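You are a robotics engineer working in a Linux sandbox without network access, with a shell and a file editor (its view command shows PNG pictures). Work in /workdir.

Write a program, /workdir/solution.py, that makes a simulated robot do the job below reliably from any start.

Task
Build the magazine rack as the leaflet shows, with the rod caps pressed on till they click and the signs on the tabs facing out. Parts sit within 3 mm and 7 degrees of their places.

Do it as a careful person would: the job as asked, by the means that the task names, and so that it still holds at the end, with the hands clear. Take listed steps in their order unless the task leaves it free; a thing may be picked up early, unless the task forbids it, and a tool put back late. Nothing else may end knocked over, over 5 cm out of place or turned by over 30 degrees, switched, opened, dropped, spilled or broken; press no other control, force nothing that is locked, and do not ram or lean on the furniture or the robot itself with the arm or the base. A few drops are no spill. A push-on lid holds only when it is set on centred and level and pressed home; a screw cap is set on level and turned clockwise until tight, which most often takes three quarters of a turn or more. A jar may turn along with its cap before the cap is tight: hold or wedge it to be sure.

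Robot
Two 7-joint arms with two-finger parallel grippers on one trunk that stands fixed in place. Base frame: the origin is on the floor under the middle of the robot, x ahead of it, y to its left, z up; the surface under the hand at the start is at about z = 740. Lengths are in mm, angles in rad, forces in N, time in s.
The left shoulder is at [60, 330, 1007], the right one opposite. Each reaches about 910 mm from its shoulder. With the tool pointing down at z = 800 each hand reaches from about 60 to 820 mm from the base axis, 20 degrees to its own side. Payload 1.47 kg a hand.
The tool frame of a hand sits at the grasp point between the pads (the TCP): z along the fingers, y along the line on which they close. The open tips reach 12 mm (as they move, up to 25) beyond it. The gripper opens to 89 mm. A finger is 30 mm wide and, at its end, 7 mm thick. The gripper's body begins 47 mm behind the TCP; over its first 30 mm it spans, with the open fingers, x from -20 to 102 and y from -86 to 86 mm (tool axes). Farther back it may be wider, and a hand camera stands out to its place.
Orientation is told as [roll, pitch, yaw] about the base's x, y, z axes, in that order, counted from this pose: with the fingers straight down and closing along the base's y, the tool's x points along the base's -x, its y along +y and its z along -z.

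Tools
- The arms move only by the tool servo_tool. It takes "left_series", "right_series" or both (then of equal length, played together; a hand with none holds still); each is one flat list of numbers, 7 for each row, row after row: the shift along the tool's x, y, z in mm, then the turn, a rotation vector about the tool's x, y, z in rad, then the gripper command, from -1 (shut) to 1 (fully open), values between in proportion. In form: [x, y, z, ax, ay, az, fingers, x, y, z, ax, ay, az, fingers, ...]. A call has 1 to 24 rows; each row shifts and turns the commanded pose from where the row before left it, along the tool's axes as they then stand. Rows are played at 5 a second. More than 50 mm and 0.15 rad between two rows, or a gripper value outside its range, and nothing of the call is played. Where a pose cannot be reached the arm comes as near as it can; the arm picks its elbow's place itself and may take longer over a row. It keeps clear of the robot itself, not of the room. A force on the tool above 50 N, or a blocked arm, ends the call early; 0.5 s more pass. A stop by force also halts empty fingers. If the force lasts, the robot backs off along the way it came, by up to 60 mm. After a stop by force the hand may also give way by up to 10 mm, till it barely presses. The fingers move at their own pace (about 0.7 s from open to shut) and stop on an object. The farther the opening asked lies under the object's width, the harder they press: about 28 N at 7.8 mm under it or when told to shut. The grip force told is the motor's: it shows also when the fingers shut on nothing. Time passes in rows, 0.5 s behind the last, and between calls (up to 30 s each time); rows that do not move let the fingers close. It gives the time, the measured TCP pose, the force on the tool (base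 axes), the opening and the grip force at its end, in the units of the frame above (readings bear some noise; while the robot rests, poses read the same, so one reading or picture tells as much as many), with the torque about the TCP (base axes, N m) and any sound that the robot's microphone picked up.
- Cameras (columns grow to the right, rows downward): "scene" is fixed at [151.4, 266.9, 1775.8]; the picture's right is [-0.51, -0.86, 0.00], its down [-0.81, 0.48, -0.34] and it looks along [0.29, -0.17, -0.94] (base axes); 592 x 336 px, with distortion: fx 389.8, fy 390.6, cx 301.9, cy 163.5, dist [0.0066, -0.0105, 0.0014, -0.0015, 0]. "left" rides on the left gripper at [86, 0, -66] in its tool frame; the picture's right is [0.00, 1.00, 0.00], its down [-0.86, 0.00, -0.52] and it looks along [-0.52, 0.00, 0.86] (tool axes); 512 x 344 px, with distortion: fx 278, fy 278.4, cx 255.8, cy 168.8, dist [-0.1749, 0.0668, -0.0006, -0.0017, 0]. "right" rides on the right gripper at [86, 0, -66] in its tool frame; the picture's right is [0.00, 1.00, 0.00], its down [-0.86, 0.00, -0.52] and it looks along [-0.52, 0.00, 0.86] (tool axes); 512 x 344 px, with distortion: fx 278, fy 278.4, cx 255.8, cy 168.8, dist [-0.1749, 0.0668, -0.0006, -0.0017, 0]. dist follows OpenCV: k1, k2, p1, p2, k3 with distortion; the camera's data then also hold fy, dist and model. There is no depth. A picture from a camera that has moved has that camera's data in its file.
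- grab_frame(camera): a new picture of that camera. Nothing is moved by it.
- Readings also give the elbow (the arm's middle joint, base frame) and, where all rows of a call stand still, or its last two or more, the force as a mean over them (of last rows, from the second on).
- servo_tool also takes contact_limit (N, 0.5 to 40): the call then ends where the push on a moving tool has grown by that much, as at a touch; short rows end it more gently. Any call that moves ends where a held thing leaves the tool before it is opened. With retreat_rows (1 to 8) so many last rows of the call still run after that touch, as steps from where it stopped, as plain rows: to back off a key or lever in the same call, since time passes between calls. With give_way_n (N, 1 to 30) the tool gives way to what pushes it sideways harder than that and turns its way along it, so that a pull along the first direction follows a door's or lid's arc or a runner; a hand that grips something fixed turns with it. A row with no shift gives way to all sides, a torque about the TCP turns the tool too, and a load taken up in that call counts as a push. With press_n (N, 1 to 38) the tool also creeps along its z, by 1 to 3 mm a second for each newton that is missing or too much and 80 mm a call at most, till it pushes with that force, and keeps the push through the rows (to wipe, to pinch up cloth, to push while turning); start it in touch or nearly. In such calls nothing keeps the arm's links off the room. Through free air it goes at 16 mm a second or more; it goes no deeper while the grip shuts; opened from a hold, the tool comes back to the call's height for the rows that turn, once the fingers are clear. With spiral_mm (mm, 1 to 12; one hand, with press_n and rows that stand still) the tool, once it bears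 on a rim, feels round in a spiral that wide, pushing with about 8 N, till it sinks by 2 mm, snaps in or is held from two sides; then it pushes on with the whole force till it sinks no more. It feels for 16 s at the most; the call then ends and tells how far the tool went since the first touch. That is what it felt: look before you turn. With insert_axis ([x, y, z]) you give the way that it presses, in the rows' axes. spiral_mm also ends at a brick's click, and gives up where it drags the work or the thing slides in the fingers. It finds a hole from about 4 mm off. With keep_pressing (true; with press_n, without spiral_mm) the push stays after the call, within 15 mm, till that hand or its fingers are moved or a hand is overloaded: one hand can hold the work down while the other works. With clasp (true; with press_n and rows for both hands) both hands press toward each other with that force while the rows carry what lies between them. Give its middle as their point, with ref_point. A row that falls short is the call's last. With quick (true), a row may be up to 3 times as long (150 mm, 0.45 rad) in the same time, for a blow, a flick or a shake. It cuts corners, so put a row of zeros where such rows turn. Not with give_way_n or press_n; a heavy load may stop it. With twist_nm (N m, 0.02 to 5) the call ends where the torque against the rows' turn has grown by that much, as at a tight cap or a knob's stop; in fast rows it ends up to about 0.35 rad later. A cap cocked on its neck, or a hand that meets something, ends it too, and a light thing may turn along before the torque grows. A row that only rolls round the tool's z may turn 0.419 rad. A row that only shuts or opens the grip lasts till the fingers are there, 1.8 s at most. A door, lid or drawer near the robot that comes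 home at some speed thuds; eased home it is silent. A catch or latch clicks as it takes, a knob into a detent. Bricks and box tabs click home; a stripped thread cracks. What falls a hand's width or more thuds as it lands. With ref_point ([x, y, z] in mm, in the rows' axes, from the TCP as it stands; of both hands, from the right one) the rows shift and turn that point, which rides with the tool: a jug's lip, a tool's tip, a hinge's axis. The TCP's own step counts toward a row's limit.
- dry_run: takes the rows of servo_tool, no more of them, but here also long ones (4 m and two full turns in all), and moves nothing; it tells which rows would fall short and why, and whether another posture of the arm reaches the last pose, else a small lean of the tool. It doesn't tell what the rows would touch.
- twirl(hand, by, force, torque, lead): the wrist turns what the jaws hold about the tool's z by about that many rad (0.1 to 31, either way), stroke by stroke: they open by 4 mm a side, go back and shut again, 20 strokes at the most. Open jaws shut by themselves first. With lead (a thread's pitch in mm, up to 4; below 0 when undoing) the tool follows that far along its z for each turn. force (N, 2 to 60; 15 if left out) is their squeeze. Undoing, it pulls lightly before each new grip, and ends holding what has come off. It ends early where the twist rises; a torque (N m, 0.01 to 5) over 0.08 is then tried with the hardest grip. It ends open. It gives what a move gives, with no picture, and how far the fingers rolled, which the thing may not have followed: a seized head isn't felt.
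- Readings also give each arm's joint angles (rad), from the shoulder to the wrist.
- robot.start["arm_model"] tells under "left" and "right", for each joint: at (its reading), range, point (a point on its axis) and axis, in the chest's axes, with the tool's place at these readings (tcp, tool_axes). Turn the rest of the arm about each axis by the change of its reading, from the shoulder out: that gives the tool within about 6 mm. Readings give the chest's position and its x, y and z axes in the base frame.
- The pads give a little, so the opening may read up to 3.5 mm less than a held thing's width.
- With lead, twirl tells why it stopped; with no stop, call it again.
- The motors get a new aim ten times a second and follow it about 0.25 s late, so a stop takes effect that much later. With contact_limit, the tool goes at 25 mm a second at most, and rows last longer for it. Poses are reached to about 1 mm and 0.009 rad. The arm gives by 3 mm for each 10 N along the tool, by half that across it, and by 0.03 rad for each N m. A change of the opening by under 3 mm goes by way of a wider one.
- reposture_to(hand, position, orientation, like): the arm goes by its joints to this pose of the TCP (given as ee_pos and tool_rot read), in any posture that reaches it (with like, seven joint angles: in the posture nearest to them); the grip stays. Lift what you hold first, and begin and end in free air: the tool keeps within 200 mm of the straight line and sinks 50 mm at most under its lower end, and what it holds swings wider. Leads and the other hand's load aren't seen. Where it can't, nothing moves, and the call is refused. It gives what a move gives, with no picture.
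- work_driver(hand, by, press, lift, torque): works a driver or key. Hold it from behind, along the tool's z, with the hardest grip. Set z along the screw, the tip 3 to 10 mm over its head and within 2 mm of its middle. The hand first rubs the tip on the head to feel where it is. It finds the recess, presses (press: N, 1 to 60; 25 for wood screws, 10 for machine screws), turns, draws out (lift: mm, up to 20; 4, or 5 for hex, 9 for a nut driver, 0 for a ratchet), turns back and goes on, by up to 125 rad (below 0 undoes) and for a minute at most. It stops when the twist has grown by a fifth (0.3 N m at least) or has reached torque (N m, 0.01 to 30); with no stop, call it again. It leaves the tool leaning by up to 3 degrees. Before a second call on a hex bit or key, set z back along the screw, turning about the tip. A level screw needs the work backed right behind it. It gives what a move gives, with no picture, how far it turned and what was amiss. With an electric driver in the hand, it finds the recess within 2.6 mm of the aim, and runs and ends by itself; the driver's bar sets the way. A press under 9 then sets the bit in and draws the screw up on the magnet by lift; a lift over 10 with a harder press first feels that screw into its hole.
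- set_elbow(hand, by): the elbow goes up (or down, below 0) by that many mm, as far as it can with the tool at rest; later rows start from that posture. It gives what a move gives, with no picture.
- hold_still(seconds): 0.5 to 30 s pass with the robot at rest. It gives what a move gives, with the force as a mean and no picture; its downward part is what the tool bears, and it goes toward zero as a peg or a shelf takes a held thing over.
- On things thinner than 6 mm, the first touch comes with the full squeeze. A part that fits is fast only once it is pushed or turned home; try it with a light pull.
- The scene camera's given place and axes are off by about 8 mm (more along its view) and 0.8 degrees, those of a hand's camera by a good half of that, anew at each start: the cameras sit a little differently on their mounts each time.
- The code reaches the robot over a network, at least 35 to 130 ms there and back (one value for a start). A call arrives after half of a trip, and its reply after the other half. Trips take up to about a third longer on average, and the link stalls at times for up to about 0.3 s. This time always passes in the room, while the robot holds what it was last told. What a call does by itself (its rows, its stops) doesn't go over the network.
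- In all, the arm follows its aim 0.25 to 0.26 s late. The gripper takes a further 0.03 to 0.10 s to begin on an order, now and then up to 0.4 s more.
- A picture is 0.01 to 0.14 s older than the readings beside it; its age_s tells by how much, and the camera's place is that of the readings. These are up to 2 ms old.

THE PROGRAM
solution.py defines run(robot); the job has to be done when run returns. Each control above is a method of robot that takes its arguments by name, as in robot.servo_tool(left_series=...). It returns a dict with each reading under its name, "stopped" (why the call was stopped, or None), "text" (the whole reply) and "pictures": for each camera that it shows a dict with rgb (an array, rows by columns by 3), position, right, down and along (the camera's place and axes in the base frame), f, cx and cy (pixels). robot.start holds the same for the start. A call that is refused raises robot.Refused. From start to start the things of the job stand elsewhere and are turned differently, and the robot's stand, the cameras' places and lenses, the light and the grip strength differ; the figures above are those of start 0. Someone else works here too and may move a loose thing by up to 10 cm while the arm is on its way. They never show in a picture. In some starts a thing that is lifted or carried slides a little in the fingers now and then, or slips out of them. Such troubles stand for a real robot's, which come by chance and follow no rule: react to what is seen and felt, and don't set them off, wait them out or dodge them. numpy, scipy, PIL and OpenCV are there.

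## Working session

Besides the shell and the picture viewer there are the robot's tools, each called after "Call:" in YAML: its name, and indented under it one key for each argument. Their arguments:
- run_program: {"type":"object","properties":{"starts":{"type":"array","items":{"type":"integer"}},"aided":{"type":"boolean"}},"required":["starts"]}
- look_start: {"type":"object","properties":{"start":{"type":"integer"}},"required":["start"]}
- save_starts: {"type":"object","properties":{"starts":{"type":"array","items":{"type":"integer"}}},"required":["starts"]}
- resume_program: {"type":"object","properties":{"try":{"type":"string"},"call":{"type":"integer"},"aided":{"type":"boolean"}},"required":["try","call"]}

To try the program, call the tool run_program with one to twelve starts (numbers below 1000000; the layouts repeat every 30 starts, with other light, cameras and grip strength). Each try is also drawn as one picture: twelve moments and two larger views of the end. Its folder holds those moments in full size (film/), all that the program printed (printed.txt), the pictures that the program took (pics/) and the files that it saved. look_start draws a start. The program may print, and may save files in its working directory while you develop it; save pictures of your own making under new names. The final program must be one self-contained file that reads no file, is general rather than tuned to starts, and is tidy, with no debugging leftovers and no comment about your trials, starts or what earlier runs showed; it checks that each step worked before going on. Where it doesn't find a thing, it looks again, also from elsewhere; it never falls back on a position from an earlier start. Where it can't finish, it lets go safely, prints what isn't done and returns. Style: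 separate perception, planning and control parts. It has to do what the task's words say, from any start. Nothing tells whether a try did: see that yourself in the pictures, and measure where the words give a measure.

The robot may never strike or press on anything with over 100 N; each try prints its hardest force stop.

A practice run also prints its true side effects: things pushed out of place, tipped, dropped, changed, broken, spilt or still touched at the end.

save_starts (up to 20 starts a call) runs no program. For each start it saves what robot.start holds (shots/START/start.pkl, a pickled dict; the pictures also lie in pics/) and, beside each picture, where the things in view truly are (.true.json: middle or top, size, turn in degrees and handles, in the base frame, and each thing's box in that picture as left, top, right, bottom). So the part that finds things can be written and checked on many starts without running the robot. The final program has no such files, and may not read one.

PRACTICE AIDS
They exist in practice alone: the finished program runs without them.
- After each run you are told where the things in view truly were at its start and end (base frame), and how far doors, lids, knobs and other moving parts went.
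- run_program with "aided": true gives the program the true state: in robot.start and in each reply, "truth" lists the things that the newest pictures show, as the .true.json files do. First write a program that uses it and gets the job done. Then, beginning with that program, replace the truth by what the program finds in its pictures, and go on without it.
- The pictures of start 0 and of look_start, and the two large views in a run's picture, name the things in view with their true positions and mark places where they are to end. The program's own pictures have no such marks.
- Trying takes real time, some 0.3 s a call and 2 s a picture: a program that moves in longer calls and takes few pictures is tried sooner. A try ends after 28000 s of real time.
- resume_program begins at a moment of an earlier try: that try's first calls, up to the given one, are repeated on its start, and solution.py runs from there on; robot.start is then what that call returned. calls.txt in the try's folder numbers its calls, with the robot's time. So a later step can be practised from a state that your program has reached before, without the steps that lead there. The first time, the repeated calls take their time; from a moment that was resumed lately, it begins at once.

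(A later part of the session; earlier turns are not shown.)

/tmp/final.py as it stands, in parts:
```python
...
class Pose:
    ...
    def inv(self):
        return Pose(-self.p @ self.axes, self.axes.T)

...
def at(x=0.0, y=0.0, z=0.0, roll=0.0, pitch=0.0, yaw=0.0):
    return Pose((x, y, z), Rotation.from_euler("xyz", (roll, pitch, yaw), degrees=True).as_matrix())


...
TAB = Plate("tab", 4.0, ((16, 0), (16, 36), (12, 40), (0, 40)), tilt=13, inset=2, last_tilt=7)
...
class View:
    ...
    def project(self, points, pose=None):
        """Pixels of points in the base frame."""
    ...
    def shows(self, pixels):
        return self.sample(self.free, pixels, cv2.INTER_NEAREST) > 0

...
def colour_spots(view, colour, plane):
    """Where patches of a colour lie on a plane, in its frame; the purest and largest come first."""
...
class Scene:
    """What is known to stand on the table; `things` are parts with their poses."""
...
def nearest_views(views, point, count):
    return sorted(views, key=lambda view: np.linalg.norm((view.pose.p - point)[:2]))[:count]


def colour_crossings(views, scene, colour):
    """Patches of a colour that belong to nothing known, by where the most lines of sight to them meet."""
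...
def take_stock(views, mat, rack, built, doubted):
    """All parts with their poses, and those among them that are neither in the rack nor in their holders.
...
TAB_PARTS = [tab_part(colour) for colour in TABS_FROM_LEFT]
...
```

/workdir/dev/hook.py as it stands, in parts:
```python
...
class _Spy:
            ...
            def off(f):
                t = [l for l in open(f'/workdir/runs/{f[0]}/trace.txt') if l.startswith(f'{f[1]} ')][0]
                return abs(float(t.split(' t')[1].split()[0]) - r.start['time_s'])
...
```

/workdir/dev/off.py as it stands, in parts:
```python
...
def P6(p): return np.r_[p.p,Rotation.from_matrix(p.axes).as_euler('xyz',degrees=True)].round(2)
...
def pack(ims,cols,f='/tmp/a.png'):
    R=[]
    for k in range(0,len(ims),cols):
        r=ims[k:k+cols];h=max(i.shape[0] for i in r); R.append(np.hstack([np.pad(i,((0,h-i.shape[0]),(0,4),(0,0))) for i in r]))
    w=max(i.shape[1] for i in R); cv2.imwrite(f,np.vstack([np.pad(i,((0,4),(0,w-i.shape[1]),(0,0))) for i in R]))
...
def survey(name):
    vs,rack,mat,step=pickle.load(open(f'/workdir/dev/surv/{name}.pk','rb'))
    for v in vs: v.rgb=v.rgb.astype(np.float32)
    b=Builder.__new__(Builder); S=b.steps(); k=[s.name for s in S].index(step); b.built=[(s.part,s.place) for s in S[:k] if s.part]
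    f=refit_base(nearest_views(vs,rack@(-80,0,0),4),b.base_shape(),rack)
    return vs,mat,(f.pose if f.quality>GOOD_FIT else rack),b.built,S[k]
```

```bash
cd /workdir && cat src/4b_strays.py
```

```text
# ---------------------------------------------------------------------------------------------
# Perception: parts that are out of their places
# ---------------------------------------------------------------------------------------------

STRAY_FIT = 0.5
SKIN = 3.0                         # things are known by their cores, which lie so far under their surfaces


def plate_core(plate):
    points = filled((SKIN - plate.length / 2, 0, SKIN), (plate.length / 2 - SKIN, 0, plate.height - SKIN), 3)
    return points[points[:, 2] <= plate.top_at(points[:, 0]) - SKIN]


def round_core(profile):
    ys, radii = np.transpose(profile)
    points = filled((-radii.max(), ys[0] + SKIN, -radii.max()), (radii.max(), ys[-1] - SKIN, radii.max()), 2)
    return points[np.hypot(points[:, 0], points[:, 2]) <= np.interp(points[:, 1], ys, radii) - SKIN + 0.5]


def box_core(x, y, length, width, height):
    reach = np.array([length, width]) / 2 - SKIN
    return filled((*((x, y) - reach), SKIN), (*((x, y) + reach), height - SKIN), 3)


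def screen(x, y, length, width, height):
    """A box as a plate that hides things, with its pose."""
    return Plate("box", width, ((length / 2 - 2, 0), (length / 2 - 2, height - 2), (0, height - 2))), at(x, y)


def giving_way(plate, pose, points):
    """The least turn about its lower edge (rad) by which a standing board makes room for another's core."""
    x, y, z = (pose.inv() @ points).T
    beside = (np.abs(x) < plate.length / 2 - SKIN) & (z > 0) & (z < plate.top_at(x) - SKIN)
    turns = [-side * np.min((side * y[beside] - plate.thickness + 1) / z[beside], initial=0) for side in (1, -1)]
    return min(turns, key=abs)


class Scene:
    """What is known to stand on the table; `things` are parts with their poses."""

    def __init__(self, mat, rack, things):
        self.mat, self.rack, self.things = mat, rack, things
        self.standing = [(part.plate, pose, 0) for part, pose in things if part.plate]
        for frame, box in ((rack @ at(z=-BASE_SIZE[2]), (0, 0, *BASE_SIZE)), (mat, TAB_RAIL)):
            plate, pose = screen(*box)
            self.standing.append((plate, frame @ pose, 0))
        self.boards = [(part.plate, pose) for part, pose in things if part.is_board]
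        base = box_core(0, 0, *BASE_SIZE) - BASE_SIZE[2] * UP
        for x, y, length, width in slot_rectangles():
            base = base[(np.abs(base[:, :2] - (x, y)) > (length / 2 + SKIN, width / 2 + SKIN)).any(1)]
        fixed = np.concatenate([rack @ base, *(mat @ box_core(*holder) for holder in HOLDERS)])
        cores = [fixed, *(pose @ part.core for part, pose in things)]
        self.firm = KDTree(np.concatenate([fixed, *(pose @ part.core for part, pose in things if not part.is_board)]))
        self.cores = KDTree(np.concatenate(cores))
        self.owners = np.repeat(np.arange(len(cores)), [len(core) for core in cores])

    def changed(self, old, new=None):
        """The scene with the thing at one pose moved to another, or else taken away."""
        things = [(part, new if pose is old else pose) for part, pose in self.things]
        return Scene(self.mat, self.rack, [(part, pose) for part, pose in things if pose])

    def height_over_ground(self, points):
        local = self.mat.inv() @ points
        on_mat = (np.abs(local[:, :2]) < np.array(MAT_SIZE) / 2 + SKIN).all(1)
        return local[:, 2] + np.where(on_mat, 0, MAT_Z - TABLE_Z)

    def clearance(self, balls):
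        """The least gap between balls and the things, the ground, the leaflet or what lies off the board's ends."""
        centres, radii = balls[:, :3], balls[:, 3]
        x, y, z = (self.mat.inv() @ centres).T
        gaps = [self.cores.query(centres, distance_upper_bound=80)[0] - SKIN, self.height_over_ground(centres),
                np.maximum(190 + 0.4 * z - 0.9 * x, z - 260), np.maximum(480 - np.abs(y), z - 110)]
        return (np.min(gaps, axis=0) - radii).min()

    def count_between(self, tool, gap):
        """How many parts there are between the open fingers."""
        between = tool @ filled((-15, -gap / 2, tip_reach(gap) - 45), (15, gap / 2, tip_reach(gap) + 2), 3)
        apart, index = self.cores.query(between, distance_upper_bound=3)
        return np.count_nonzero(np.unique(self.owners[index[apart < 3]]))

    def room_at(self, spots):
        """The room around spots on the project board."""
        return self.cores.query(self.mat @ (spots[:, None] + grid(span(30, 10), span(30, 10), [5])))[0].min(1)

    def has_room_for(self, core, overlap=0.015, lean=0.2):
        """Whether a thing can lie there without being in or through another; boards may lean away from it."""
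        inside = (self.firm.query(core, distance_upper_bound=9)[0] < 3.3) | (self.height_over_ground(core) < -2)
        return inside.mean() < overlap and all(abs(giving_way(*board, core)) < lean for board in self.boards)


def edge_volume(views, scene, xs, ys, zs):
    """For each point of a grid, how well the pictures that show it agree that an edge runs through it along x."""
    frame = scene.mat
    points, section = frame @ grid(xs, ys, zs), frame @ grid([0], ys, zs)
    total = count = 0
    for view in views:
        right, down = view.slopes(None)
        along = unit(np.subtract(*view.project(frame @ grid((-100, 100), [(frame.inv() @ view.pose.p)[1]]))))
        across, lengthwise = (np.linalg.norm(right * u + down * v, axis=-1) for u, v in (along[::-1] * (1, -1), along))
        strength = np.float32(np.maximum(across - lengthwise, 0))
        pixels = view.project(points)
        shown = view.shows(pixels) & np.tile(~hidden(section, view.pose.p, scene.standing), len(xs))
        total, count = total + shown * view.sample(strength / (strength + 0.06), pixels), count + shown
    return (total / np.maximum(count, 3)).reshape(len(xs), len(ys), len(zs))


def toppled_poses(views, scene, plate):
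    """Poses of a board across the table for which its upper and lower rim lie on edges; the best come first."""
    cell, margin = 2.0, 95
    xs, ys, zs = span(90, 15), span(650, cell), np.arange(-50, 250, cell)
    volume = np.float32(ndimage.maximum_filter(edge_volume(views, scene, xs, ys, zs), (1, 3, 3)))
    rims = np.array([(x, 0, z) for x in xs for z in (0, plate.top_at(x))])
    weights = np.tile((1, 2), len(xs))
    rolls, places = span(98, 2), np.arange(len(ys) - 2 * margin)
    turns = list(product(span(5, 2.5), span(19.5, 1.5)))
    scores, poses = [], []
    for roll in rolls:
        heights = 24 if abs(roll) > 70 else 14
        sums = np.zeros((len(turns), len(places), heights), np.float32)
        for total, (pitch, yaw) in zip(sums, turns):
            cells = np.round(at(0, 0, 0, roll, pitch, yaw) @ rims / cell).astype(int) + (0, margin, 25)
            for k, (_, y, z) in enumerate(cells):
                total += weights[k] * volume[k // 2, y:y + len(places), z:z + heights]
        turn, height = np.divmod(sums.transpose(1, 0, 2).reshape(len(places), -1).argmax(1), heights)
        scores.append(sums[turn, places, height])
        poses.append([(SLOT_X / 2, ys[margin + k], cell * height[k], roll, *turns[turn[k]]) for k in places])
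    scores = np.array(scores)
    peaks = np.argwhere(scores == ndimage.maximum_filter(scores, (3, 5)))
    return (scene.mat @ at(*poses[roll][place]) for roll, place in peaks[np.argsort(-scores[tuple(peaks.T)])])


def upright_poses(views, scene, part):
    """Poses of a standing board for which its top lies on edges; the best come first."""
    shifts = grid([SLOT_X / 2], np.arange(-150, 400), (0, SLOT_DEPTH, BASE_SIZE[2]))
    return [found.pose for found in distinct(search(views, part.at_rest, [scene.mat], shifts), (9, 10, 30), 7)]


def plain_face(views, scene, pose):
    """The share of a board's face, as far as it shows, that looks like wood and is free of edges."""
    face = pose @ grid((-80, -65, -50, 50, 65, 80), [0], np.arange(12, 112, 2))
    standing = [(plate, place, 5) for plate, place, _ in scene.standing]
    plain = []
    for view in views:
        if abs(unit(view.pose.p - face.mean(0)) @ pose.axes[:, 1]) > 0.3:
            pixels = view.project(face[~hidden(face, view.pose.p, standing)])
            pixels = pixels[view.shows(pixels)]
            red, _, blue = view.sample(view.rgb, pixels).T
            plain += list((view.sample(view.sharpness, pixels) < 0.055) & (red > 1.12 * blue))
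    return np.mean(plain) if len(plain) > 40 else 0.0


def find_stray_board(views, scene, part):
    """A board that leans or lies on other things, or stands where it should not.

    Many long edges run alike on the table, so its short ones tell it from a chance pair of those.
    """
    def likely(guess):
        return next((pose for pose in (guess @ at(x) for x in (0, -50, 50))
                     if scene.has_room_for(pose @ core, 0.2, 0.4) and plain_face(views, scene, pose) > 0.8), None)

    def ends(eye):
        whole = part.whole.outline(eye)
        return whole.only(np.abs(whole.along[:, 2]) > 0.55)

    def settled(pose):
        near = nearest_views(views, pose @ part.middle, 7)
        return fit(near, behind(scene.standing, part.whole, pose), pose, (3, 3, 3, 3, 2, 2))

    def best_of(poses):
        pose, quality = settled(max(map(settled, poses), key=lambda found: found.quality).pose)
        near = nearest_views(views, pose @ part.middle, 7)
        at_ends = fit(near, behind(scene.standing, Shape(ends), pose), pose, np.zeros(6), reaches=(1.5,)).quality
        note('   stray', P6(scene.mat.inv() @ pose).round(), round(quality, 2), round(at_ends, 2), round(plain_face(near, scene, pose), 2), scene.has_room_for(pose @ core))
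        return Found(pose, np.sqrt(quality * at_ends) * plain_face(near, scene, pose) ** 2)

    fits, core = [], part.core[::7]
    guesses = chain(upright_poses(views, scene, part), islice(toppled_poses(views, scene, part.plate), 400))
    for pose in islice(filter(None, map(likely, guesses)), 30):
        near, shape = nearest_views(views, pose @ part.middle, 7), behind(scene.standing, Shape(ends), pose)
        shifted = distinct(search(near, shape, [pose], grid(span(60, 1.5), (-2, 0, 2))), (5, 9, 9), 3)
        fits.append(best_of(rough.pose for rough in shifted))
    for pose, _ in sorted(fits, key=lambda found: -found.quality)[:3]:
        fits.append(best_of(pose @ at(0, across, part.middle[2] + along, roll=roll) @ Pose(-part.middle)
                            for across, along, roll in [*grid(span(4, 4), [0], span(4, 4)), (0, -6, 0), (0, 6, 0)]))
    return max((found for found in fits if scene.has_room_for(found.pose @ core)), key=lambda found: found.quality,
               default=Found(None, 0))


def nearest_views(views, point, count):
    return sorted(views, key=lambda view: np.linalg.norm((view.pose.p - point)[:2]))[:count]


def colour_crossings(views, scene, colour):
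    """Patches of a colour that belong to nothing known, by where the most lines of sight to them meet."""
    rays = [(k, view.pose.p, unit(scene.mat @ spot - view.pose.p))
            for k, view in enumerate(views) for spot in islice(colour_spots(view, colour, scene.mat), 20)]
    if not rays:
        return []
    owners, eyes, ways = map(np.array, zip(*rays))
    flats = np.eye(3) - ways[:, :, None] * ways[:, None]
    spots = []
    for pair in np.argwhere(np.triu(ways @ ways.T < 0.98) & (owners[:, None] != owners)):
        point = np.linalg.solve(flats[pair].sum(0), np.einsum("nij,nj->i", flats[pair], eyes[pair]))
        misses = np.linalg.norm(np.cross(point - eyes, ways), axis=1)
        if misses[pair].max() < 3 and -5 < scene.height_over_ground(point[None])[0] < 190:
            spots.append(Found(Pose(point), len(set(owners[misses < 4])) - misses[pair].max() / 10))
    spots = distinct(sorted(spots, key=lambda spot: -spot.quality), (20, 20, 40), 30)
    return [spot.pose.p for spot in spots
            if scene.cores.query(spot.pose.p)[0] > 3.5 and abs((scene.mat.inv() @ spot.pose.p)[0]) < 230]


def find_stray_at(views, scene, part, spot):
    """A small part whose coloured patch is at this spot, however it lies."""
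    def shape_at(pose):
        return behind(scene.standing, part.whole, pose)

    poses = [Pose(spot) @ attitude @ Pose(-part.middle) for attitude in part.attitudes()]
    shifts = grid(span(4.5, 1.5), span(4.5, 1.5), span(2, 2))
    rough = []
    for pose in poses:
        scores = np.mean([edge_strength(view, shape_at(pose), pose, shifts) for view in views], axis=0)
        rough.append(Found(pose.shifted(shifts[scores.argmax()]), scores.max()))
    rough.sort(key=lambda found: -found.quality)
    fits = [fit(views, shape_at(pose), pose, (3, 3, 3, 12, 12, 12)) for pose, _ in rough[:8]]
    best = max(fits, key=lambda found: found.quality + 0.2 * scene.has_room_for(found.pose @ part.core))
    if part.reversal:
        fits = [fit(views, shape_at(pose), pose, (1, 1, 1, 3, 3, 3), reaches=(2.5, 1.5))
                for pose in (best.pose, best.pose @ part.reversal)]
        note('   reversal', [round(f.quality, 2) for f in fits])
        on_foot = 0.06 if part.plate else 0.0      # a tab that stands hardly shows which end is up
        best = max(fits, key=lambda found: found.quality + on_foot * found.pose.axes[2, 2])
    note('   stray', P6(scene.mat.inv() @ best.pose), round(best.quality, 2))
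    return Found(sign_side(views, levelled(best.pose)), best.quality) if part.plate else best


def levelled(tab):
    """A tab that is nearly flat lies quite flat, since no step on the table is that low."""
    middle = tab @ at(z=TAB.height / 2)
    tilt = np.cross(middle.axes[:, 1], UP) * np.sign(middle.axes[2, 1])
    if np.linalg.norm(tilt) > 0.11:
        return tab
    return Pose(middle.p, rotation(tilt) @ middle.axes) @ at(z=-TAB.height / 2)


def sign_side(views, tab):
    """The pose of a tab that has been found by its outline, turned so that its sign is on the right face."""
    view = max(views, key=lambda view: abs(unit(view.pose.p - tab.p) @ tab.axes[:, 1]))
    if (view.pose.p - tab.p) @ tab.axes[:, 1] < 0:
        tab = tab @ at(yaw=180)
    colours = view.colours(tab @ grid(span(12, 1), [TAB.thickness / 2], SIGN_Z + span(12, 1)))
    variety = np.linalg.norm((colours / (colours.sum(1, keepdims=True) + 1)).std(0)) if len(colours) else 0
    note('   sign', round(variety, 3))
    return tab if variety > 0.02 else tab @ at(yaw=180)


def leaning(views, part, upright):
    """A board in a slot or a fork, where it has some play, by its top."""
    found = find_along(nearest_views(views, upright.p, 3), part.at_rest, upright, 19)
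    lean = upright.step_to(found.pose)[1] / part.plate.height
    return Found(upright.nudged((0, 0, 0, -lean, 0, 0)), found.quality)


def boards_in_forks(views, mat):
    for fork in FORKS:
        for part in (END_BOARD_PART, DIVIDER_PART):
            pose, quality = leaning(views, part, mat @ at(y=fork))
            note('   fork', fork, part.name, P6(pose)[3], round(quality, 2))
            if quality > GOOD_FIT:
                yield part, pose
                break


def find_stray(views, scene, part):
    """Such a part that is not among the things known."""
    if part.is_board:
        return find_stray_board(views, scene, part)
    finds = (find_stray_at(nearest_views(views, spot, 5), scene, part, spot)
             for spot in colour_crossings(views, scene, part.colour)[:4])
    return next((found for found in finds if found.quality > STRAY_FIT), Found(None, 0))


def in_holder(part, pose):
    return min(abs(pose.p[0] - lane) for lane in part.lanes) < 5 and abs(pose.yaw - part.yaw) < 12


def take_stock(views, mat, rack, built, doubted):
    """All parts with their poses, and those among them that are neither in the rack nor in their holders.

    Parts of the doubted kind are taken for strays wherever they are.
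    """
    seen, unseen, strays = [], [], []
    for part, place in built:
        pose, quality = leaning(views, part, rack @ place) if part.is_board else (rack @ place, 1)
        (seen if quality > FAIR_FIT else unseen).append((part, pose if quality > FAIR_FIT else rack @ place))

    def lacking(kind):
        return kind.count - sum(part is kind for part, _ in seen + unseen + strays)

    for part, pose in boards_in_forks(views, mat):
        if lacking(part) and part is not doubted:
            seen.append((part, pose))
    for part in KIT:
        if lacking(part) and part is not doubted and not part.is_board:
            finds = part.finder(nearest_views(views, mat @ (0, -260, 0), 3), mat, part)
            seen += [(part, pose) for pose, _ in finds if in_holder(part, mat.inv() @ pose)][:lacking(part)]
    for alike in (KIT[:2], *([part] for part in KIT[2:])):
        while wanted := list(filter(lacking, alike)):
            scene = Scene(mat, rack, seen + strays)
            part, (pose, quality) = max(((part, find_stray(views, scene, part)) for part in wanted),
                                        key=lambda find: find[1].quality)
            if quality < STRAY_FIT:
                note('   lacking', [(part.name, lacking(part)) for part in wanted])
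                break
            strays.append((part, pose))
            seen = [(kind, place.nudged((0, 0, 0, giving_way(kind.plate, place, pose @ part.core), 0, 0))
                     if kind.is_board and part.is_board else place) for kind, place in seen]
    return seen + unseen + strays, strays
```

```bash
cd /workdir && cat src/6_control.py && grep -n "RETREATS\|RESUMING\|PARKING\|WATCH_POST\|LEFT_VIEW\|RIGHT_VIEW\|TOP_VIEW\|FRONT_SURVEY\|^SURVEYS" src/5*.py && grep -n -A22 "^def high_way" src/5b_rescue.py && cat dev/hook.py
```

```text
# ---------------------------------------------------------------------------------------------
# Control: the hands
# ---------------------------------------------------------------------------------------------

MAX_ROWS = 24
LOW_ELBOW = 1180.0


class Link:
    """The robot, with its hands, its newest readings and the sounds that it has heard."""

    def __init__(self, robot):
        self.robot = robot
        self.readings = dict(robot.start)
        self.sounds = ""
        self.hands = Hand(self, "left"), Hand(self, "right")

    def call(self, tool, **arguments):
        try:
            reply = getattr(self.robot, tool)(**arguments)
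        except self.robot.Refused as refusal:
            raise Trouble(f"the robot refused {tool}: {refusal}") from refusal
        self.readings.update(reply)
        self.sounds += str(reply.get("heard") or "")
        return reply

    def play(self, moves, **options):
        """Runs one hand or both through poses, one to a row. Tells why they were stopped, if they were."""
        for first in range(0, max(map(len, moves.values())), MAX_ROWS):
            ways = {hand: [hand.aim, *stations[first:first + MAX_ROWS]] for hand, stations in moves.items()}
            series = {f"{hand.side}_series": hand.rows(way) for hand, way in ways.items()}
            stopped = self.call("servo_tool", **series, **options)["stopped"]
            if not stopped and any(distance(hand.pose, way[-1]) > 15 for hand, way in ways.items()):
                stopped = "out of reach"
            for hand, way in ways.items():
                hand.aim = nearest_on(way, hand.pose) if stopped else way[-1]
            for hand in self.hands:
                hand.check_load(stopped)
            if stopped:
                return stopped
        return None

    def together(self, targets, rows, **options):
        """Moves both hands at once, each in a straight line."""
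        return self.play({hand: between(hand.aim, target, rows) for hand, target in targets.items()}, **options)


def nearest_on(way, tool):
    """The commanded pose after a stop: it lies on the rows' line, as far along as the tool got."""
    behind = way[0].shifted(10 * unit(way[0].p - way[1].p))
    line = [pose for a, b in zip([behind, *way], way) for pose in between(a, b, int(10 * distance(a, b)) + 5)]
    nearest = min(line, key=lambda pose: distance(pose, tool))
    return nearest if distance(nearest, tool) < 4 else tool


class Load:
    """A part between the fingers."""

    def __init__(self, part, held, home=None):
        self.part = part
        self.held = held           # its pose in the tool's frame
        self.home = home           # where it stood in its holder, if it came from there
        self.sign = None           # the pattern on it, if it is a tab

    @property
    def pick(self):
        return Pick(self.held.inv(), self.held.inv(), self.part.width, self.part.width + 16)


class Hand:
    """One arm with its gripper and camera."""

    def __init__(self, link, side):
        self.link, self.side = link, side
        self.camera = Camera()
        self.aim = self.pose
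        self.opening = FULL_GAP
        self.load = None

    def reading(self, name):
        return self.link.readings[f"{self.side}_{name}"]

    @property
    def pose(self):
        return at(*self.reading("ee_pos"), *np.degrees(self.reading("tool_rot"))) @ FINGERS_DOWN

    @property
    def gap(self):
        return self.reading("finger_gap")

    def holds(self, part):
        return -PAD_GIVE < self.gap - part.width < 2

    def check_load(self, stopped):
        told = f"({self.side} hand): the held thing left" in (stopped or "")
        if self.load and not self.opening and (told or not self.holds(self.load.part)):
            part, self.load = self.load.part, None
            self.open_to(part.opening)
            self.open_to(part.opening)
            raise Lost(f"the {part.name} has left the fingers")

    @property
    def load_pose(self):
        return self.pose @ self.load.held

    def bringing(self, place):
        """The tool's pose that brings the load to a place."""
        return place @ self.load.held.inv()

    def look(self):
        picture = self.link.call("grab_frame", camera=self.side)["pictures"][self.side]
        return View(picture, self.camera, self.pose, self.gap)

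    def rows(self, way):
        grip = 2 * self.opening / FULL_GAP - 1
        return [float(value) for a, b in zip(way, way[1:]) for value in (*a.step_to(b), grip)]

    def _stations(self, waypoints, step, most=np.inf):
        stations = []
        for start, end in zip((self.aim, *waypoints), waypoints):
            turn = np.linalg.norm(start.step_to(end)[3:])
            count = max(distance(start, end) / step, turn / min(0.14, step / 150))
            stations += between(start, end, int(min(most, np.ceil(count - 1e-3))))
        return stations or [self.aim]

    def reaches(self, waypoints):
        reply = self.link.call("dry_run", **{f"{self.side}_series": self.rows([self.aim, *waypoints])})
        return "every row is in reach" in reply["text"]

    def go(self, *waypoints, step=40, rest=0):
        """Moves through free air in straight lines, by `step` mm a row.

        The tool scatters about its commanded pose, so each arrival corrects only a share of what it is off.
        """
        stopped = self.link.play({self: self._stations(waypoints, step) + [waypoints[-1]] * rest})
        if stopped:
            raise Trouble(f"the {self.side} hand did not get through: {stopped}")
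        self.aim = self.aim.nudged(0.35 * self.aim.step_to(self.pose))

    def close_in(self, target, way, distances):
        """Goes to a pose in stages, from a direction, to arrive more exactly."""
        for apart in (*distances, 0):
            self.go(target.shifted(apart * np.asarray(way)), step=20)

    def feel(self, target, limit, step, **options):
        """Moves until the push on the hand has grown by the limit. Tells whether it met something."""
        return bool(self.link.play({self: self._stations([target], step, MAX_ROWS)}, contact_limit=limit, **options))

    def load_points(self):
        """Some points of the load, in the tool's frame."""
        return self.load.held @ self.load.part.core[::11] if self.load else np.zeros((0, 3))

    def open_to(self, opening, rest=2):
        self.opening = opening
        self.link.play({self: [self.aim] * rest})

    def raise_elbow(self):
        if self.reading("elbow")[2] < LOW_ELBOW:
            self.link.call("set_elbow", hand=self.side, by=200)

    def swing_to(self, target):
        """Goes to a pose by the joints and takes a posture with the elbow up."""
        angles = Rotation.from_matrix(target.axes @ FINGERS_DOWN.axes).as_euler("xyz")
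        reply = self.link.call("reposture_to", hand=self.side, position=target.p.tolist(),
                               orientation=angles.tolist(), like=upright_posture(self.side, target))
        self.aim = self.pose
        if reply["stopped"]:
            raise Trouble(f"the {self.side} arm was stopped: {reply['stopped']}")


src/5_plan.py:155:WATCH_POST = viewpoint((SLOT_X, -100, 40), 320, 90, 75)
src/5_plan.py:156:TOP_VIEW, LEFT_VIEW, RIGHT_VIEW = (viewpoint((SLOT_X, y, 100), 300, 180, 85) for y in (40, 115, -115))
src/5_plan.py:157:PARKING = {"left": tool_at((0, 230, 290), 180), "right": tool_at((0, -400, 290), 90)}
src/5_plan.py:163:RESUMING = {**PARKING, "tabs": tool_at((-140, -200, 300), 0)}
src/5b_rescue.py:10:RETREATS = {"left": tool_at((400, 600, TABLE_Z + 340), 180), "right": tool_at((450, -600, TABLE_Z + 340), 90)}
src/5b_rescue.py:11:SURVEYS = {side: [viewpoint((-30, y, 0), 380, 180, 70) if k % 2 else viewpoint((-40, y, 0), 400, 180, 90)
src/5b_rescue.py:14:FRONT_SURVEY = [viewpoint((-125, y, 0), 320, 0, 72) for y in range(-350, 71, 70)]
71:def high_way(side, start, end, load, floor):
72-    """Poses up from the start and on to over the end, with the hand and the points of its load above a floor."""
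73-    first, last = (np.r_[tool.p, *attitude_of(side, tool)[:2]] for tool in (start, end))
74-    way = []
75-    for values in np.linspace(first, last, 9):
76-        tool = Pose(values[:3], rotation(values[3:6])) @ tool_at((0, 0, 0), values[6])
77-        hand = hand_at(tool, 40)
78-        lowest = np.r_[hand[:, 2] - hand[:, 3], (tool @ load)[:, 2]].min()
79-        way.append(tool.shifted(max(0.0, floor - lowest) * UP))
80-    rise = between(start, way[0], 1 + int(distance(start, way[0]) / 60))
81-    return [within_reach(side, tool) for tool in rise + way[1:-1]] + way[-1:]
82-
83-
84-class Pick(NamedTuple):
85-    """A way to take a part: the tool in the part's frame as it comes and once it has shut."""
86-    tool: Pose
87-    grasp: Pose
88-    width: float
89-    opening: float
90-    cost: float = 0.0
91-    grounded: bool = False         # whether the finger tips go down to what the part lies on
92-    scoop: float = 0.0             # the angle (rad) at which the fingers come to a board,
93-    depth: float = 0.0             # and how far it is to reach in between them


# ===== development hooks =====
import pickle as _pk, sys as _sys
np.set_printoptions(precision=2, suppress=True, linewidth=200)
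def P6(p): return np.r_[p.p, Rotation.from_matrix(p.axes).as_euler('xyz', degrees=True)].round(2)
_LOG = []
class _Spy:
    def __init__(s, r):
        s.old = []; s._r = r; s.start = r.start; s.Refused = r.Refused; s.f = open('trace.txt', 'w')
        if 'FROMS' in globals():
            def off(f):
                t = [l for l in open(f'/workdir/runs/{f[0]}/trace.txt') if l.startswith(f'{f[1]} ')][0]
                return abs(float(t.split(' t')[1].split()[0]) - r.start['time_s'])
            globals()['FROM'] = min(FROMS, key=off)
        if 'FROM' in globals():
            _LOG.extend(_pk.load(open(f'/workdir/runs/{FROM[0]}/log.pk', 'rb'))[:FROM[1] + 1]); s.start = {}
            for o in _LOG:
                if not isinstance(o[2], str): s.start.update(o[2])
        else: _LOG.append(('start', {}, s.start))
    def __getattr__(s, n):
        def call(**k):
            if len(_LOG) < len(s.old):
                o = s.old[len(_LOG)]; assert o[0] == n, ('replay differs', len(_LOG), o[0], n)
                _LOG.append(o)
                if isinstance(o[2], str): raise s.Refused(o[2])
                return o[2]
            try: rep = getattr(s._r, n)(**k)
            except s.Refused as e:
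                _LOG.append((n, k, str(e))); print(len(_LOG) - 1, n, 'REFUSED', e, file=s.f, flush=True); raise
            _LOG.append((n, k, rep))
            hs = [h for h in ('left', 'right') if h + '_series' in k or k.get('hand') == h]
            o = {a: b for a, b in k.items() if 'series' not in a and a not in ('position', 'orientation', 'like', 'hand')}
            line = f"{len(_LOG)-1} {n[:5]} {o or ''}"
            for h in hs:
                if h + '_ee_pos' in rep:
                    line += f" t{rep['time_s']} {h[0]} n{len(k.get(h+'_series',[]))//7} {rep[h+'_ee_pos']} {np.degrees(rep[h+'_tool_rot']).round(1)} F{rep[h+'_wrist_force']} T{rep[h+'_torque']} g{rep[h+'_finger_gap']} e{rep[h+'_elbow'][2]:.0f}"
            ex = [l for l in rep.get('text', '').split('\n') if not l.startswith(('left_', 'right_', 'chest', 'time_s', 'taken', 'left joints', 'right joints'))]
            print(line, *ex, file=s.f, flush=True)
            return rep
        return call
def note(*a):
    print(f'[{len(_LOG)-1}]', *a, file=_NOTES, flush=True)
_NOTES = open('notes.txt', 'w') if 'OFFLINE' not in globals() else _sys.stdout
_run = run
def run(robot):
    try: _run(_Spy(robot))
    finally: _pk.dump(_LOG, open('log.pk', 'wb'))
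def dev_steps(b):
    steps = b.steps()
    if 'ONLY' in globals(): steps = [s for s in steps if any(k in s[0] for k in ONLY)]
    if 'FROM' not in globals(): return steps
    rd = {}; V = []
    for n, k, r in _LOG:
        if isinstance(r, str): continue
        rd.update(r)
        if n == 'grab_frame' and len(V) < 10:
            h = k['camera']; V.append(View(r['pictures'][h], getattr(b, h).camera, at(*rd[h+'_ee_pos'], *np.degrees(rd[h+'_tool_rot'])) @ FINGERS_DOWN, rd[h+'_finger_gap']))
    b.rack = calibrate(V, find_base(V[0]).pose).pose
    b.mat = b.rack @ at(z=-20)
    for h in (b.left, b.right): h.camera.grey = grey_of_mat([v for v in V if v.camera is h.camera], b.mat)
    k = [s.name for s in steps].index(FROM[2])
    b.built = [(s.part, s.place) for s in steps[:k] if s.part]
    if any(p.plate is TAB for p, _ in b.built) or (len(FROM) > 3 and 'tab' in FROM[2]): b.tab_hand = b.left if b.rack.p[1] < 135 else b.right
    for h in (b.left, b.right): h.opening = 0 if h.reading('finger_force') > 10 else h.gap
    if 'EXTRA' in globals(): return [Step('extra', lambda: EXTRA(b))]
    if len(FROM) > 3:
        first = steps[k]; once = []
        def act():
            if not once: once.append(1); raise Lost('resumed')
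            first.action()
        steps[k] = first._replace(action=act)
    return steps[k:]
if 'DROP' in globals():
    import random as _random
    _play = Link.play; _D = {}
    def _dplay(self, moves, **o):
        if not _D: _D.update(r=_random.Random(str(_LOG[0][2]['pictures']['left']['position']) + str(DROP.get('seed', 0))), loads={})
        for hand, stations in moves.items():
            if hand.load and hand.load.home and not hand.opening and any(k in hand.load.part.name for k in DROP['parts']):
                if hand.load not in _D['loads']:
                    _D['loads'][hand.load] = _D['r'].randint(*DROP['rows']) if _D['r'].random() < DROP['p'] else -1
                k = _D['loads'][hand.load]
                if k >= 0:
                    _D['loads'][hand.load] -= len(stations)
                    if k < len(stations):
                        g = 2 * (hand.load.part.width + 6) / FULL_GAP - 1
                        if DROP.get('moving') and not o:
                            way = [hand.aim, *stations[:min(k + 3, 21)]]; rows = hand.rows(way) + [0, 0, 0, 0, 0, 0, g] * 2
                            for j in range(min(k, len(way) - 2), len(way) - 1): rows[7 * j + 6] = g
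                            note('DROP', hand.load.part.name, P6(way[min(k + 1, len(way) - 1)] @ hand.load.held))
                            self.call('servo_tool', **{hand.side + '_series': rows}); hand.aim = hand.pose
                        else:
                            _play(self, {hand: stations[:k + 1]}, **o)
                            note('DROP', hand.load.part.name, P6(hand.load_pose))
                            self.call('servo_tool', **{hand.side + '_series': [0, 0, 0, 0, 0, 0, g] * 3})
                        hand.check_load(f'({hand.side} hand): the held thing left')
        return _play(self, moves, **o)
    Link.play = _dplay
```

```bash
cd /workdir && grep -n -A32 "^def colour_spots" src/*.py && cat dev/off.py && cat dev/ts.py && grep -n "TAB_PARTS" -B1 -A6 src/4_things.py | head -50
```

```text
src/4_things.py:227:def colour_spots(view, colour, plane):
src/4_things.py-228-    """Where patches of a colour lie on a plane, in its frame; the purest and largest come first."""
src/4_things.py-229-    for leeway in (0, 0.1, 0.2):
src/4_things.py-230-        mask = cv2.morphologyEx(np.uint8(colour.matches(view.rgb, leeway)) * view.free, cv2.MORPH_OPEN, np.ones((3, 3)))
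src/4_things.py-231-        _, _, sizes, centres = cv2.connectedComponentsWithStats(mask)
src/4_things.py-232-        areas = sizes[:, cv2.CC_STAT_AREA]
src/4_things.py-233-        yield from (view.on_plane(centres[k], plane) for k in np.argsort(-areas) if k and 30 < areas[k] < 5000)
src/4_things.py-234-
src/4_things.py-235-
src/4_things.py-236-def best_fits(views, shape, candidates, slack):
src/4_things.py-237-    fits = [fit(views, shape, candidate.pose, slack) for candidate in candidates]
src/4_things.py-238-    for f in fits: note('cand', P6(f.pose), round(f.quality, 2))
src/4_things.py-239-    return sorted((found for found in fits if found.quality > GOOD_FIT), key=lambda found: -found.quality)
src/4_things.py-240-
src/4_things.py-241-
src/4_things.py-242-def find_boards(views, mat, part):
src/4_things.py-243-    """Boards that stand on the project board, left of the base."""
src/4_things.py-244-    near = BASE_SIZE[1] / 2 + 10
src/4_things.py-245-    shifts = grid(span(96, 8), np.arange(near, near + 350))
src/4_things.py-246-    candidates = distinct(search(views, part.at_rest, [mat], shifts), (300, 15, 9), 4)
src/4_things.py-247-    return best_fits(views, part.at_rest, candidates, (3, 2, 1, 0, 0, 1))
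src/4_things.py-248-
src/4_things.py-249-
src/4_things.py-250-def find_rods(views, mat, part):
src/4_things.py-251-    """Rods that lie on their rests, right of the base."""
src/4_things.py-252-    shifts = grid(span(170, 2), span(90, 3) - BASE_SIZE[1] / 2 - ROD_LENGTH - 70, [ROD_REST])
src/4_things.py-253-    candidates = distinct(search(views, part.at_rest, [mat], shifts), (15, 300, 9), 3)
src/4_things.py-254-    return best_fits(views, part.at_rest, candidates, (2, 3, 1, 0.5, 0, 1))
src/4_things.py-255-
src/4_things.py-256-
src/4_things.py-257-def find_coloured(views, mat, part):
src/4_things.py-258-    """Small parts of one colour that lie or stand on the project board, right of the base."""
src/4_things.py-259-    level = mat @ at(z=part.height)
# offline helpers
import glob,pickle,sys,time,os
exec(''.join(open(f).read() for f in sorted(glob.glob('/workdir/src/[1-9]*.py'))))
np.set_printoptions(precision=2,suppress=True,linewidth=200)
def P6(p): return np.r_[p.p,Rotation.from_matrix(p.axes).as_euler('xyz',degrees=True)].round(2)
def oldview(f,cam,h):
    p=pickle.load(open(f,'rb'));r=p['read']
    return View(p,cam,at(*r[h+'_ee_pos'],*np.degrees(r[h+'_tool_rot']))@FINGERS_DOWN,r[h+'_finger_gap'])
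def draw(v,items=(),s=2,gam=.7,crop=None,label=''):
    im=(255*(np.clip(v.rgb,0,255)/255)**gam).astype(np.uint8)[...,::-1].copy(); im[v.free==0,0]=90
    im=cv2.resize(im,None,fx=s,fy=s,interpolation=cv2.INTER_CUBIC);allp=[]
    for k,(sh,po) in enumerate(items):
        px=v.project(sh.placed(po,v).points);allp.append(px)
        for u in ((px+.5)*s-.5): cv2.circle(im,(int(u[0]*16),int(u[1]*16)),12,[(0,255,0),(255,255,0),(255,0,255)][k%3],-1,cv2.LINE_AA,4)
    if crop and allp:
        a=np.concatenate(allp);lo=np.maximum(a.min(0)-crop,0)*s;hi=(a.max(0)+crop)*s; im=im[int(lo[1]):int(hi[1]),int(lo[0]):int(hi[0])].copy()
    if im.size==0: im=np.zeros((20,20,3),np.uint8)
    cv2.putText(im,str(label),(2,12),0,.45,(0,255,255))
    return im
def pack(ims,cols,f='/tmp/a.png'):
    R=[]
    for k in range(0,len(ims),cols):
        r=ims[k:k+cols];h=max(i.shape[0] for i in r); R.append(np.hstack([np.pad(i,((0,h-i.shape[0]),(0,4),(0,0))) for i in r]))
    w=max(i.shape[1] for i in R); cv2.imwrite(f,np.vstack([np.pad(i,((0,4),(0,w-i.shape[1]),(0,0))) for i in R]))
def load(run):
    """views by call number"""
    log=pickle.load(open(f'/workdir/runs/{run}/log.pk','rb')); cams={'left':Camera(),'right':Camera()}; rd={}; V={}
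    for i,(n,k,r) in enumerate(log):
        if isinstance(r,str): continue
        rd.update(r)
        if n=='grab_frame' and k['camera']!='scene':
            h=k['camera']; V[i]=View(r['pictures'][h],cams[h],at(*rd[h+'_ee_pos'],*np.degrees(rd[h+'_tool_rot']))@FINGERS_DOWN,rd[h+'_finger_gap']); V[i].side=h; V[i].gap=rd[h+'_finger_gap']
    for v in V.values(): v.update()
    return log,V
def note(*a): print(*a)

def calibrated(run):
    log,V=load(run); ks=sorted(V)[:10]; vs=[V[k] for k in ks]
    rack=calibrate(vs,find_base(vs[0]).pose).pose
    for v in V.values(): v.update(); v.free=v._free_of_fingers(v.gap)
    return log,V,rack
ALLB={**{k:DIVIDER for k in (-1,0,1)},**{k:END_BOARD for k in (-2,2)}}
def calibrated_grey(run):
    log,V,rack=calibrated(run); mat=rack@at(z=-20); ks=sorted(V)
    for side in ('left','right'):
        vs=[V[k] for k in ks[:10] if V[k].side==side]; g=grey_of_mat(vs,mat)
        for k in ks[10:]:
            if V[k].side==side: V[k].rgb=(V[k].rgb/g).astype(np.float32); V[k]._slopes={}
    return log,V,rack,mat
def survey(name):
    vs,rack,mat,step=pickle.load(open(f'/workdir/dev/surv/{name}.pk','rb'))
    for v in vs: v.rgb=v.rgb.astype(np.float32)
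    b=Builder.__new__(Builder); S=b.steps(); k=[s.name for s in S].index(step); b.built=[(s.part,s.place) for s in S[:k] if s.part]
    f=refit_base(nearest_views(vs,rack@(-80,0,0),4),b.base_shape(),rack)
    return vs,mat,(f.pose if f.quality>GOOD_FIT else rack),b.built,S[k]
# python3 dev/ts.py [-v] [-p] names : take_stock over cached surveys
exec(open('/workdir/dev/off.py').read())
from multiprocessing import Pool
VERB='-v' in sys.argv; PICKS='-p' in sys.argv
def one(name):
    global note
    out=[]; note=lambda *a: out.append(' '.join(map(str,a))) if VERB and 'cand' not in a[0] else 0
    vs,mat,rack,built,step=survey(name); t=time.time()
    things,strays=take_stock(vs,mat,rack,built,None)
    line=f'{name} {step.name} {time.time()-t:.0f}s lack {sum(p.count for p in KIT)-len(things)} '+' '.join(f'{k.name[:3]}{P6(mat.inv()@p).round().astype(int).tolist()}' for k,p in strays)
    if PICKS:
        for k,p in strays:
            t=time.time(); w='right' if k is ROD_PART or (k.plate is TAB and rack.p[1]>=135) else 'left'
            old=[]
            for side,_,pk in islice(ranked_picks(Scene(mat,rack,things),k,[p],w),60):
                if is_near(p@pk.tool,old,40,.14) or len(old)>3: continue
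                old.append(p@pk.tool); c=pk.cost
                tl=p@pk.tool; line+=f"\n     {c:.1f} {side} grasp {P6(pk.grasp@FINGERS_DOWN).round()} open {pk.opening:.0f} axis {tl.axes[:,2]} at {(mat.inv()@tl.p).round()} {time.time()-t:.1f}s"
    c=strays[0][1]@strays[0][0].middle if strays else rack.p
    v=nearest_views(vs,c,1)[0]
    return '\n'.join([line]+out),draw(v,[(k.whole,p) for k,p in strays],s=1,label=name)
names=[a for a in sys.argv[1:] if a[0]!='-']
names=[os.path.basename(f)[:-3] for n in names for f in sorted(glob.glob(f'dev/surv/{n}.pk'))]
R=Pool(2).map(one,names,1)
for t,_ in R: print(t)
pack([i for _,i in R],4)
```

```bash
cd /workdir && grep -n -A16 "^class Colour" src/*.py; grep -n "Colour(" src/*.py; cat > /tmp/b1.py <<'E'
exec(open('/workdir/dev/off.py').read())
note=lambda *a:0
ims=[]
for name in ('061_start23_1291','061_start23_1352'):
    vs,mat,rack,built,step=survey(name)
    part=TAB_PARTS[3]
    spot=mat@np.array((-132,-226,11.))
    things,strays=take_stock(vs,mat,rack,built,None)
    sc=Scene(mat,rack,things)
    print(name,[ (mat.inv()@s).round() for s in colour_crossings(vs,sc,part.colour)], [(k.name,P6(mat.inv()@p)) for k,p in things if k.plate is TAB])
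    for v in nearest_views(vs,spot,6):
        px=v.project(spot[None])[0]
        if not v.shows(px[None])[0]: print('  not shown'); continue
        x,y=px.round().astype(int)
        sp=list(islice(colour_spots(v,part.colour,mat),20))
        lev=mat@at(z=11)
        print('  ',v.side,px.round(),len(sp),[np.round(s[:2]).tolist() for s in islice(colour_spots(v,part.colour,lev),20) if np.linalg.norm(s[:2]-(-132,-226))<40])
        im=np.clip(v.rgb,0,255).astype(np.uint8)[...,::-1]
        im=np.pad(im,((40,40),(40,40),(0,0)))[y:y+80,x:x+80]
        ims.append(cv2.resize(im,None,fx=3,fy=3,interpolation=cv2.INTER_CUBIC))
pack(ims,6)
E
python3 -W ignore /tmp/b1.py
```

```text
src/4_things.py:140:class Colour(NamedTuple):
src/4_things.py-141-    hue: float
src/4_things.py-142-    hue_slack: float
src/4_things.py-143-    least_saturation: float
src/4_things.py-144-    tint: tuple
src/4_things.py-145-
src/4_things.py-146-    def matches(self, rgb, leeway=0.0):
src/4_things.py-147-        hue, saturation, value = cv2.cvtColor(np.float32(rgb).reshape(1, -1, 3), cv2.COLOR_RGB2HSV)[0].T
src/4_things.py-148-        like = np.abs((hue - self.hue + 180) % 360 - 180) < self.hue_slack
src/4_things.py-149-        return (like & (saturation > self.least_saturation - leeway) & (value > 15)).reshape(np.shape(rgb)[:-1])
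src/4_things.py-150-
src/4_things.py-151-
src/4_things.py-152-COLOURS = {
src/4_things.py-153-    "red": Colour(0, 12, 0.6, (1, -0.6, -0.4)),
src/4_things.py-154-    "green": Colour(115, 40, 0.35, (-0.5, 1, -0.5)),
src/4_things.py-155-    "pink": Colour(345, 25, 0.27, (0.7, -1, 0.3)),
src/4_things.py-156-    "yellow": Colour(44, 14, 0.7, (0.6, 0.4, -1)),
src/4_things.py:140:class Colour(NamedTuple):
src/4_things.py:153:    "red": Colour(0, 12, 0.6, (1, -0.6, -0.4)),
src/4_things.py:154:    "green": Colour(115, 40, 0.35, (-0.5, 1, -0.5)),
src/4_things.py:155:    "pink": Colour(345, 25, 0.27, (0.7, -1, 0.3)),
src/4_things.py:156:    "yellow": Colour(44, 14, 0.7, (0.6, 0.4, -1)),
src/4_things.py:157:    "blue": Colour(213, 22, 0.5, (-1, 0, 1)),
src/4_things.py:158:    "brown": Colour(18, 9, 0.4, (0.3, -0.3, -0.6)),
061_start23_1291 [array([ -96., -208.,   36.])] [('green tab', array([-134.36,   62.9 ,   10.  ,    0.  ,    0.  ,   90.08])), ('pink tab', array([-134.3 ,   20.9 ,   10.  ,    0.  ,    0.  ,   90.08])), ('yellow tab', array([-134.24,  -21.1 ,   10.  ,    0.  ,    0.  ,   90.08]))]
   left [241. 163.] 3 [[-116.0, -227.0], [-115.0, -226.0], [-114.0, -227.0]]
   left [293. 166.] 3 [[-114.0, -227.0], [-115.0, -227.0], [-114.0, -227.0]]
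   right [212. 229.] 4 [[-122.0, -226.0], [-102.0, -236.0], [-114.0, -227.0], [-113.0, -227.0]]
   left [183. 162.] 3 [[-116.0, -226.0], [-115.0, -226.0], [-114.0, -227.0]]
   right [315. 230.] 4 [[-117.0, -228.0], [-100.0, -217.0], [-113.0, -226.0], [-113.0, -226.0]]
   left [305. 185.] 3 [[-116.0, -227.0], [-115.0, -227.0], [-114.0, -227.0]]
061_start23_1352 [] [('green tab', array([-134.32,   62.73,   10.  ,    0.  ,    0.  ,   90.08])), ('pink tab', array([-134.26,   20.73,   10.  ,    0.  ,    0.  ,   90.08])), ('yellow tab', array([-134.2 ,  -21.27,   10.  ,    0.  ,    0.  ,   90.08]))]
   left [273. 130.] 3 [[-111.0, -227.0], [-114.0, -227.0], [-114.0, -227.0]]
   left [212. 130.] 3 [[-114.0, -226.0], [-115.0, -226.0], [-114.0, -227.0]]
   left [287. 154.] 3 [[-115.0, -227.0], [-115.0, -227.0], [-114.0, -227.0]]
   left [154. 132.] 3 [[-115.0, -226.0], [-115.0, -226.0], [-114.0, -226.0]]
   right [232. 256.] 3 [[-114.0, -227.0], [-113.0, -227.0], [-113.0, -227.0]]
   right [336. 255.] 3 [[-113.0, -226.0], [-113.0, -226.0], [-112.0, -226.0]]
```

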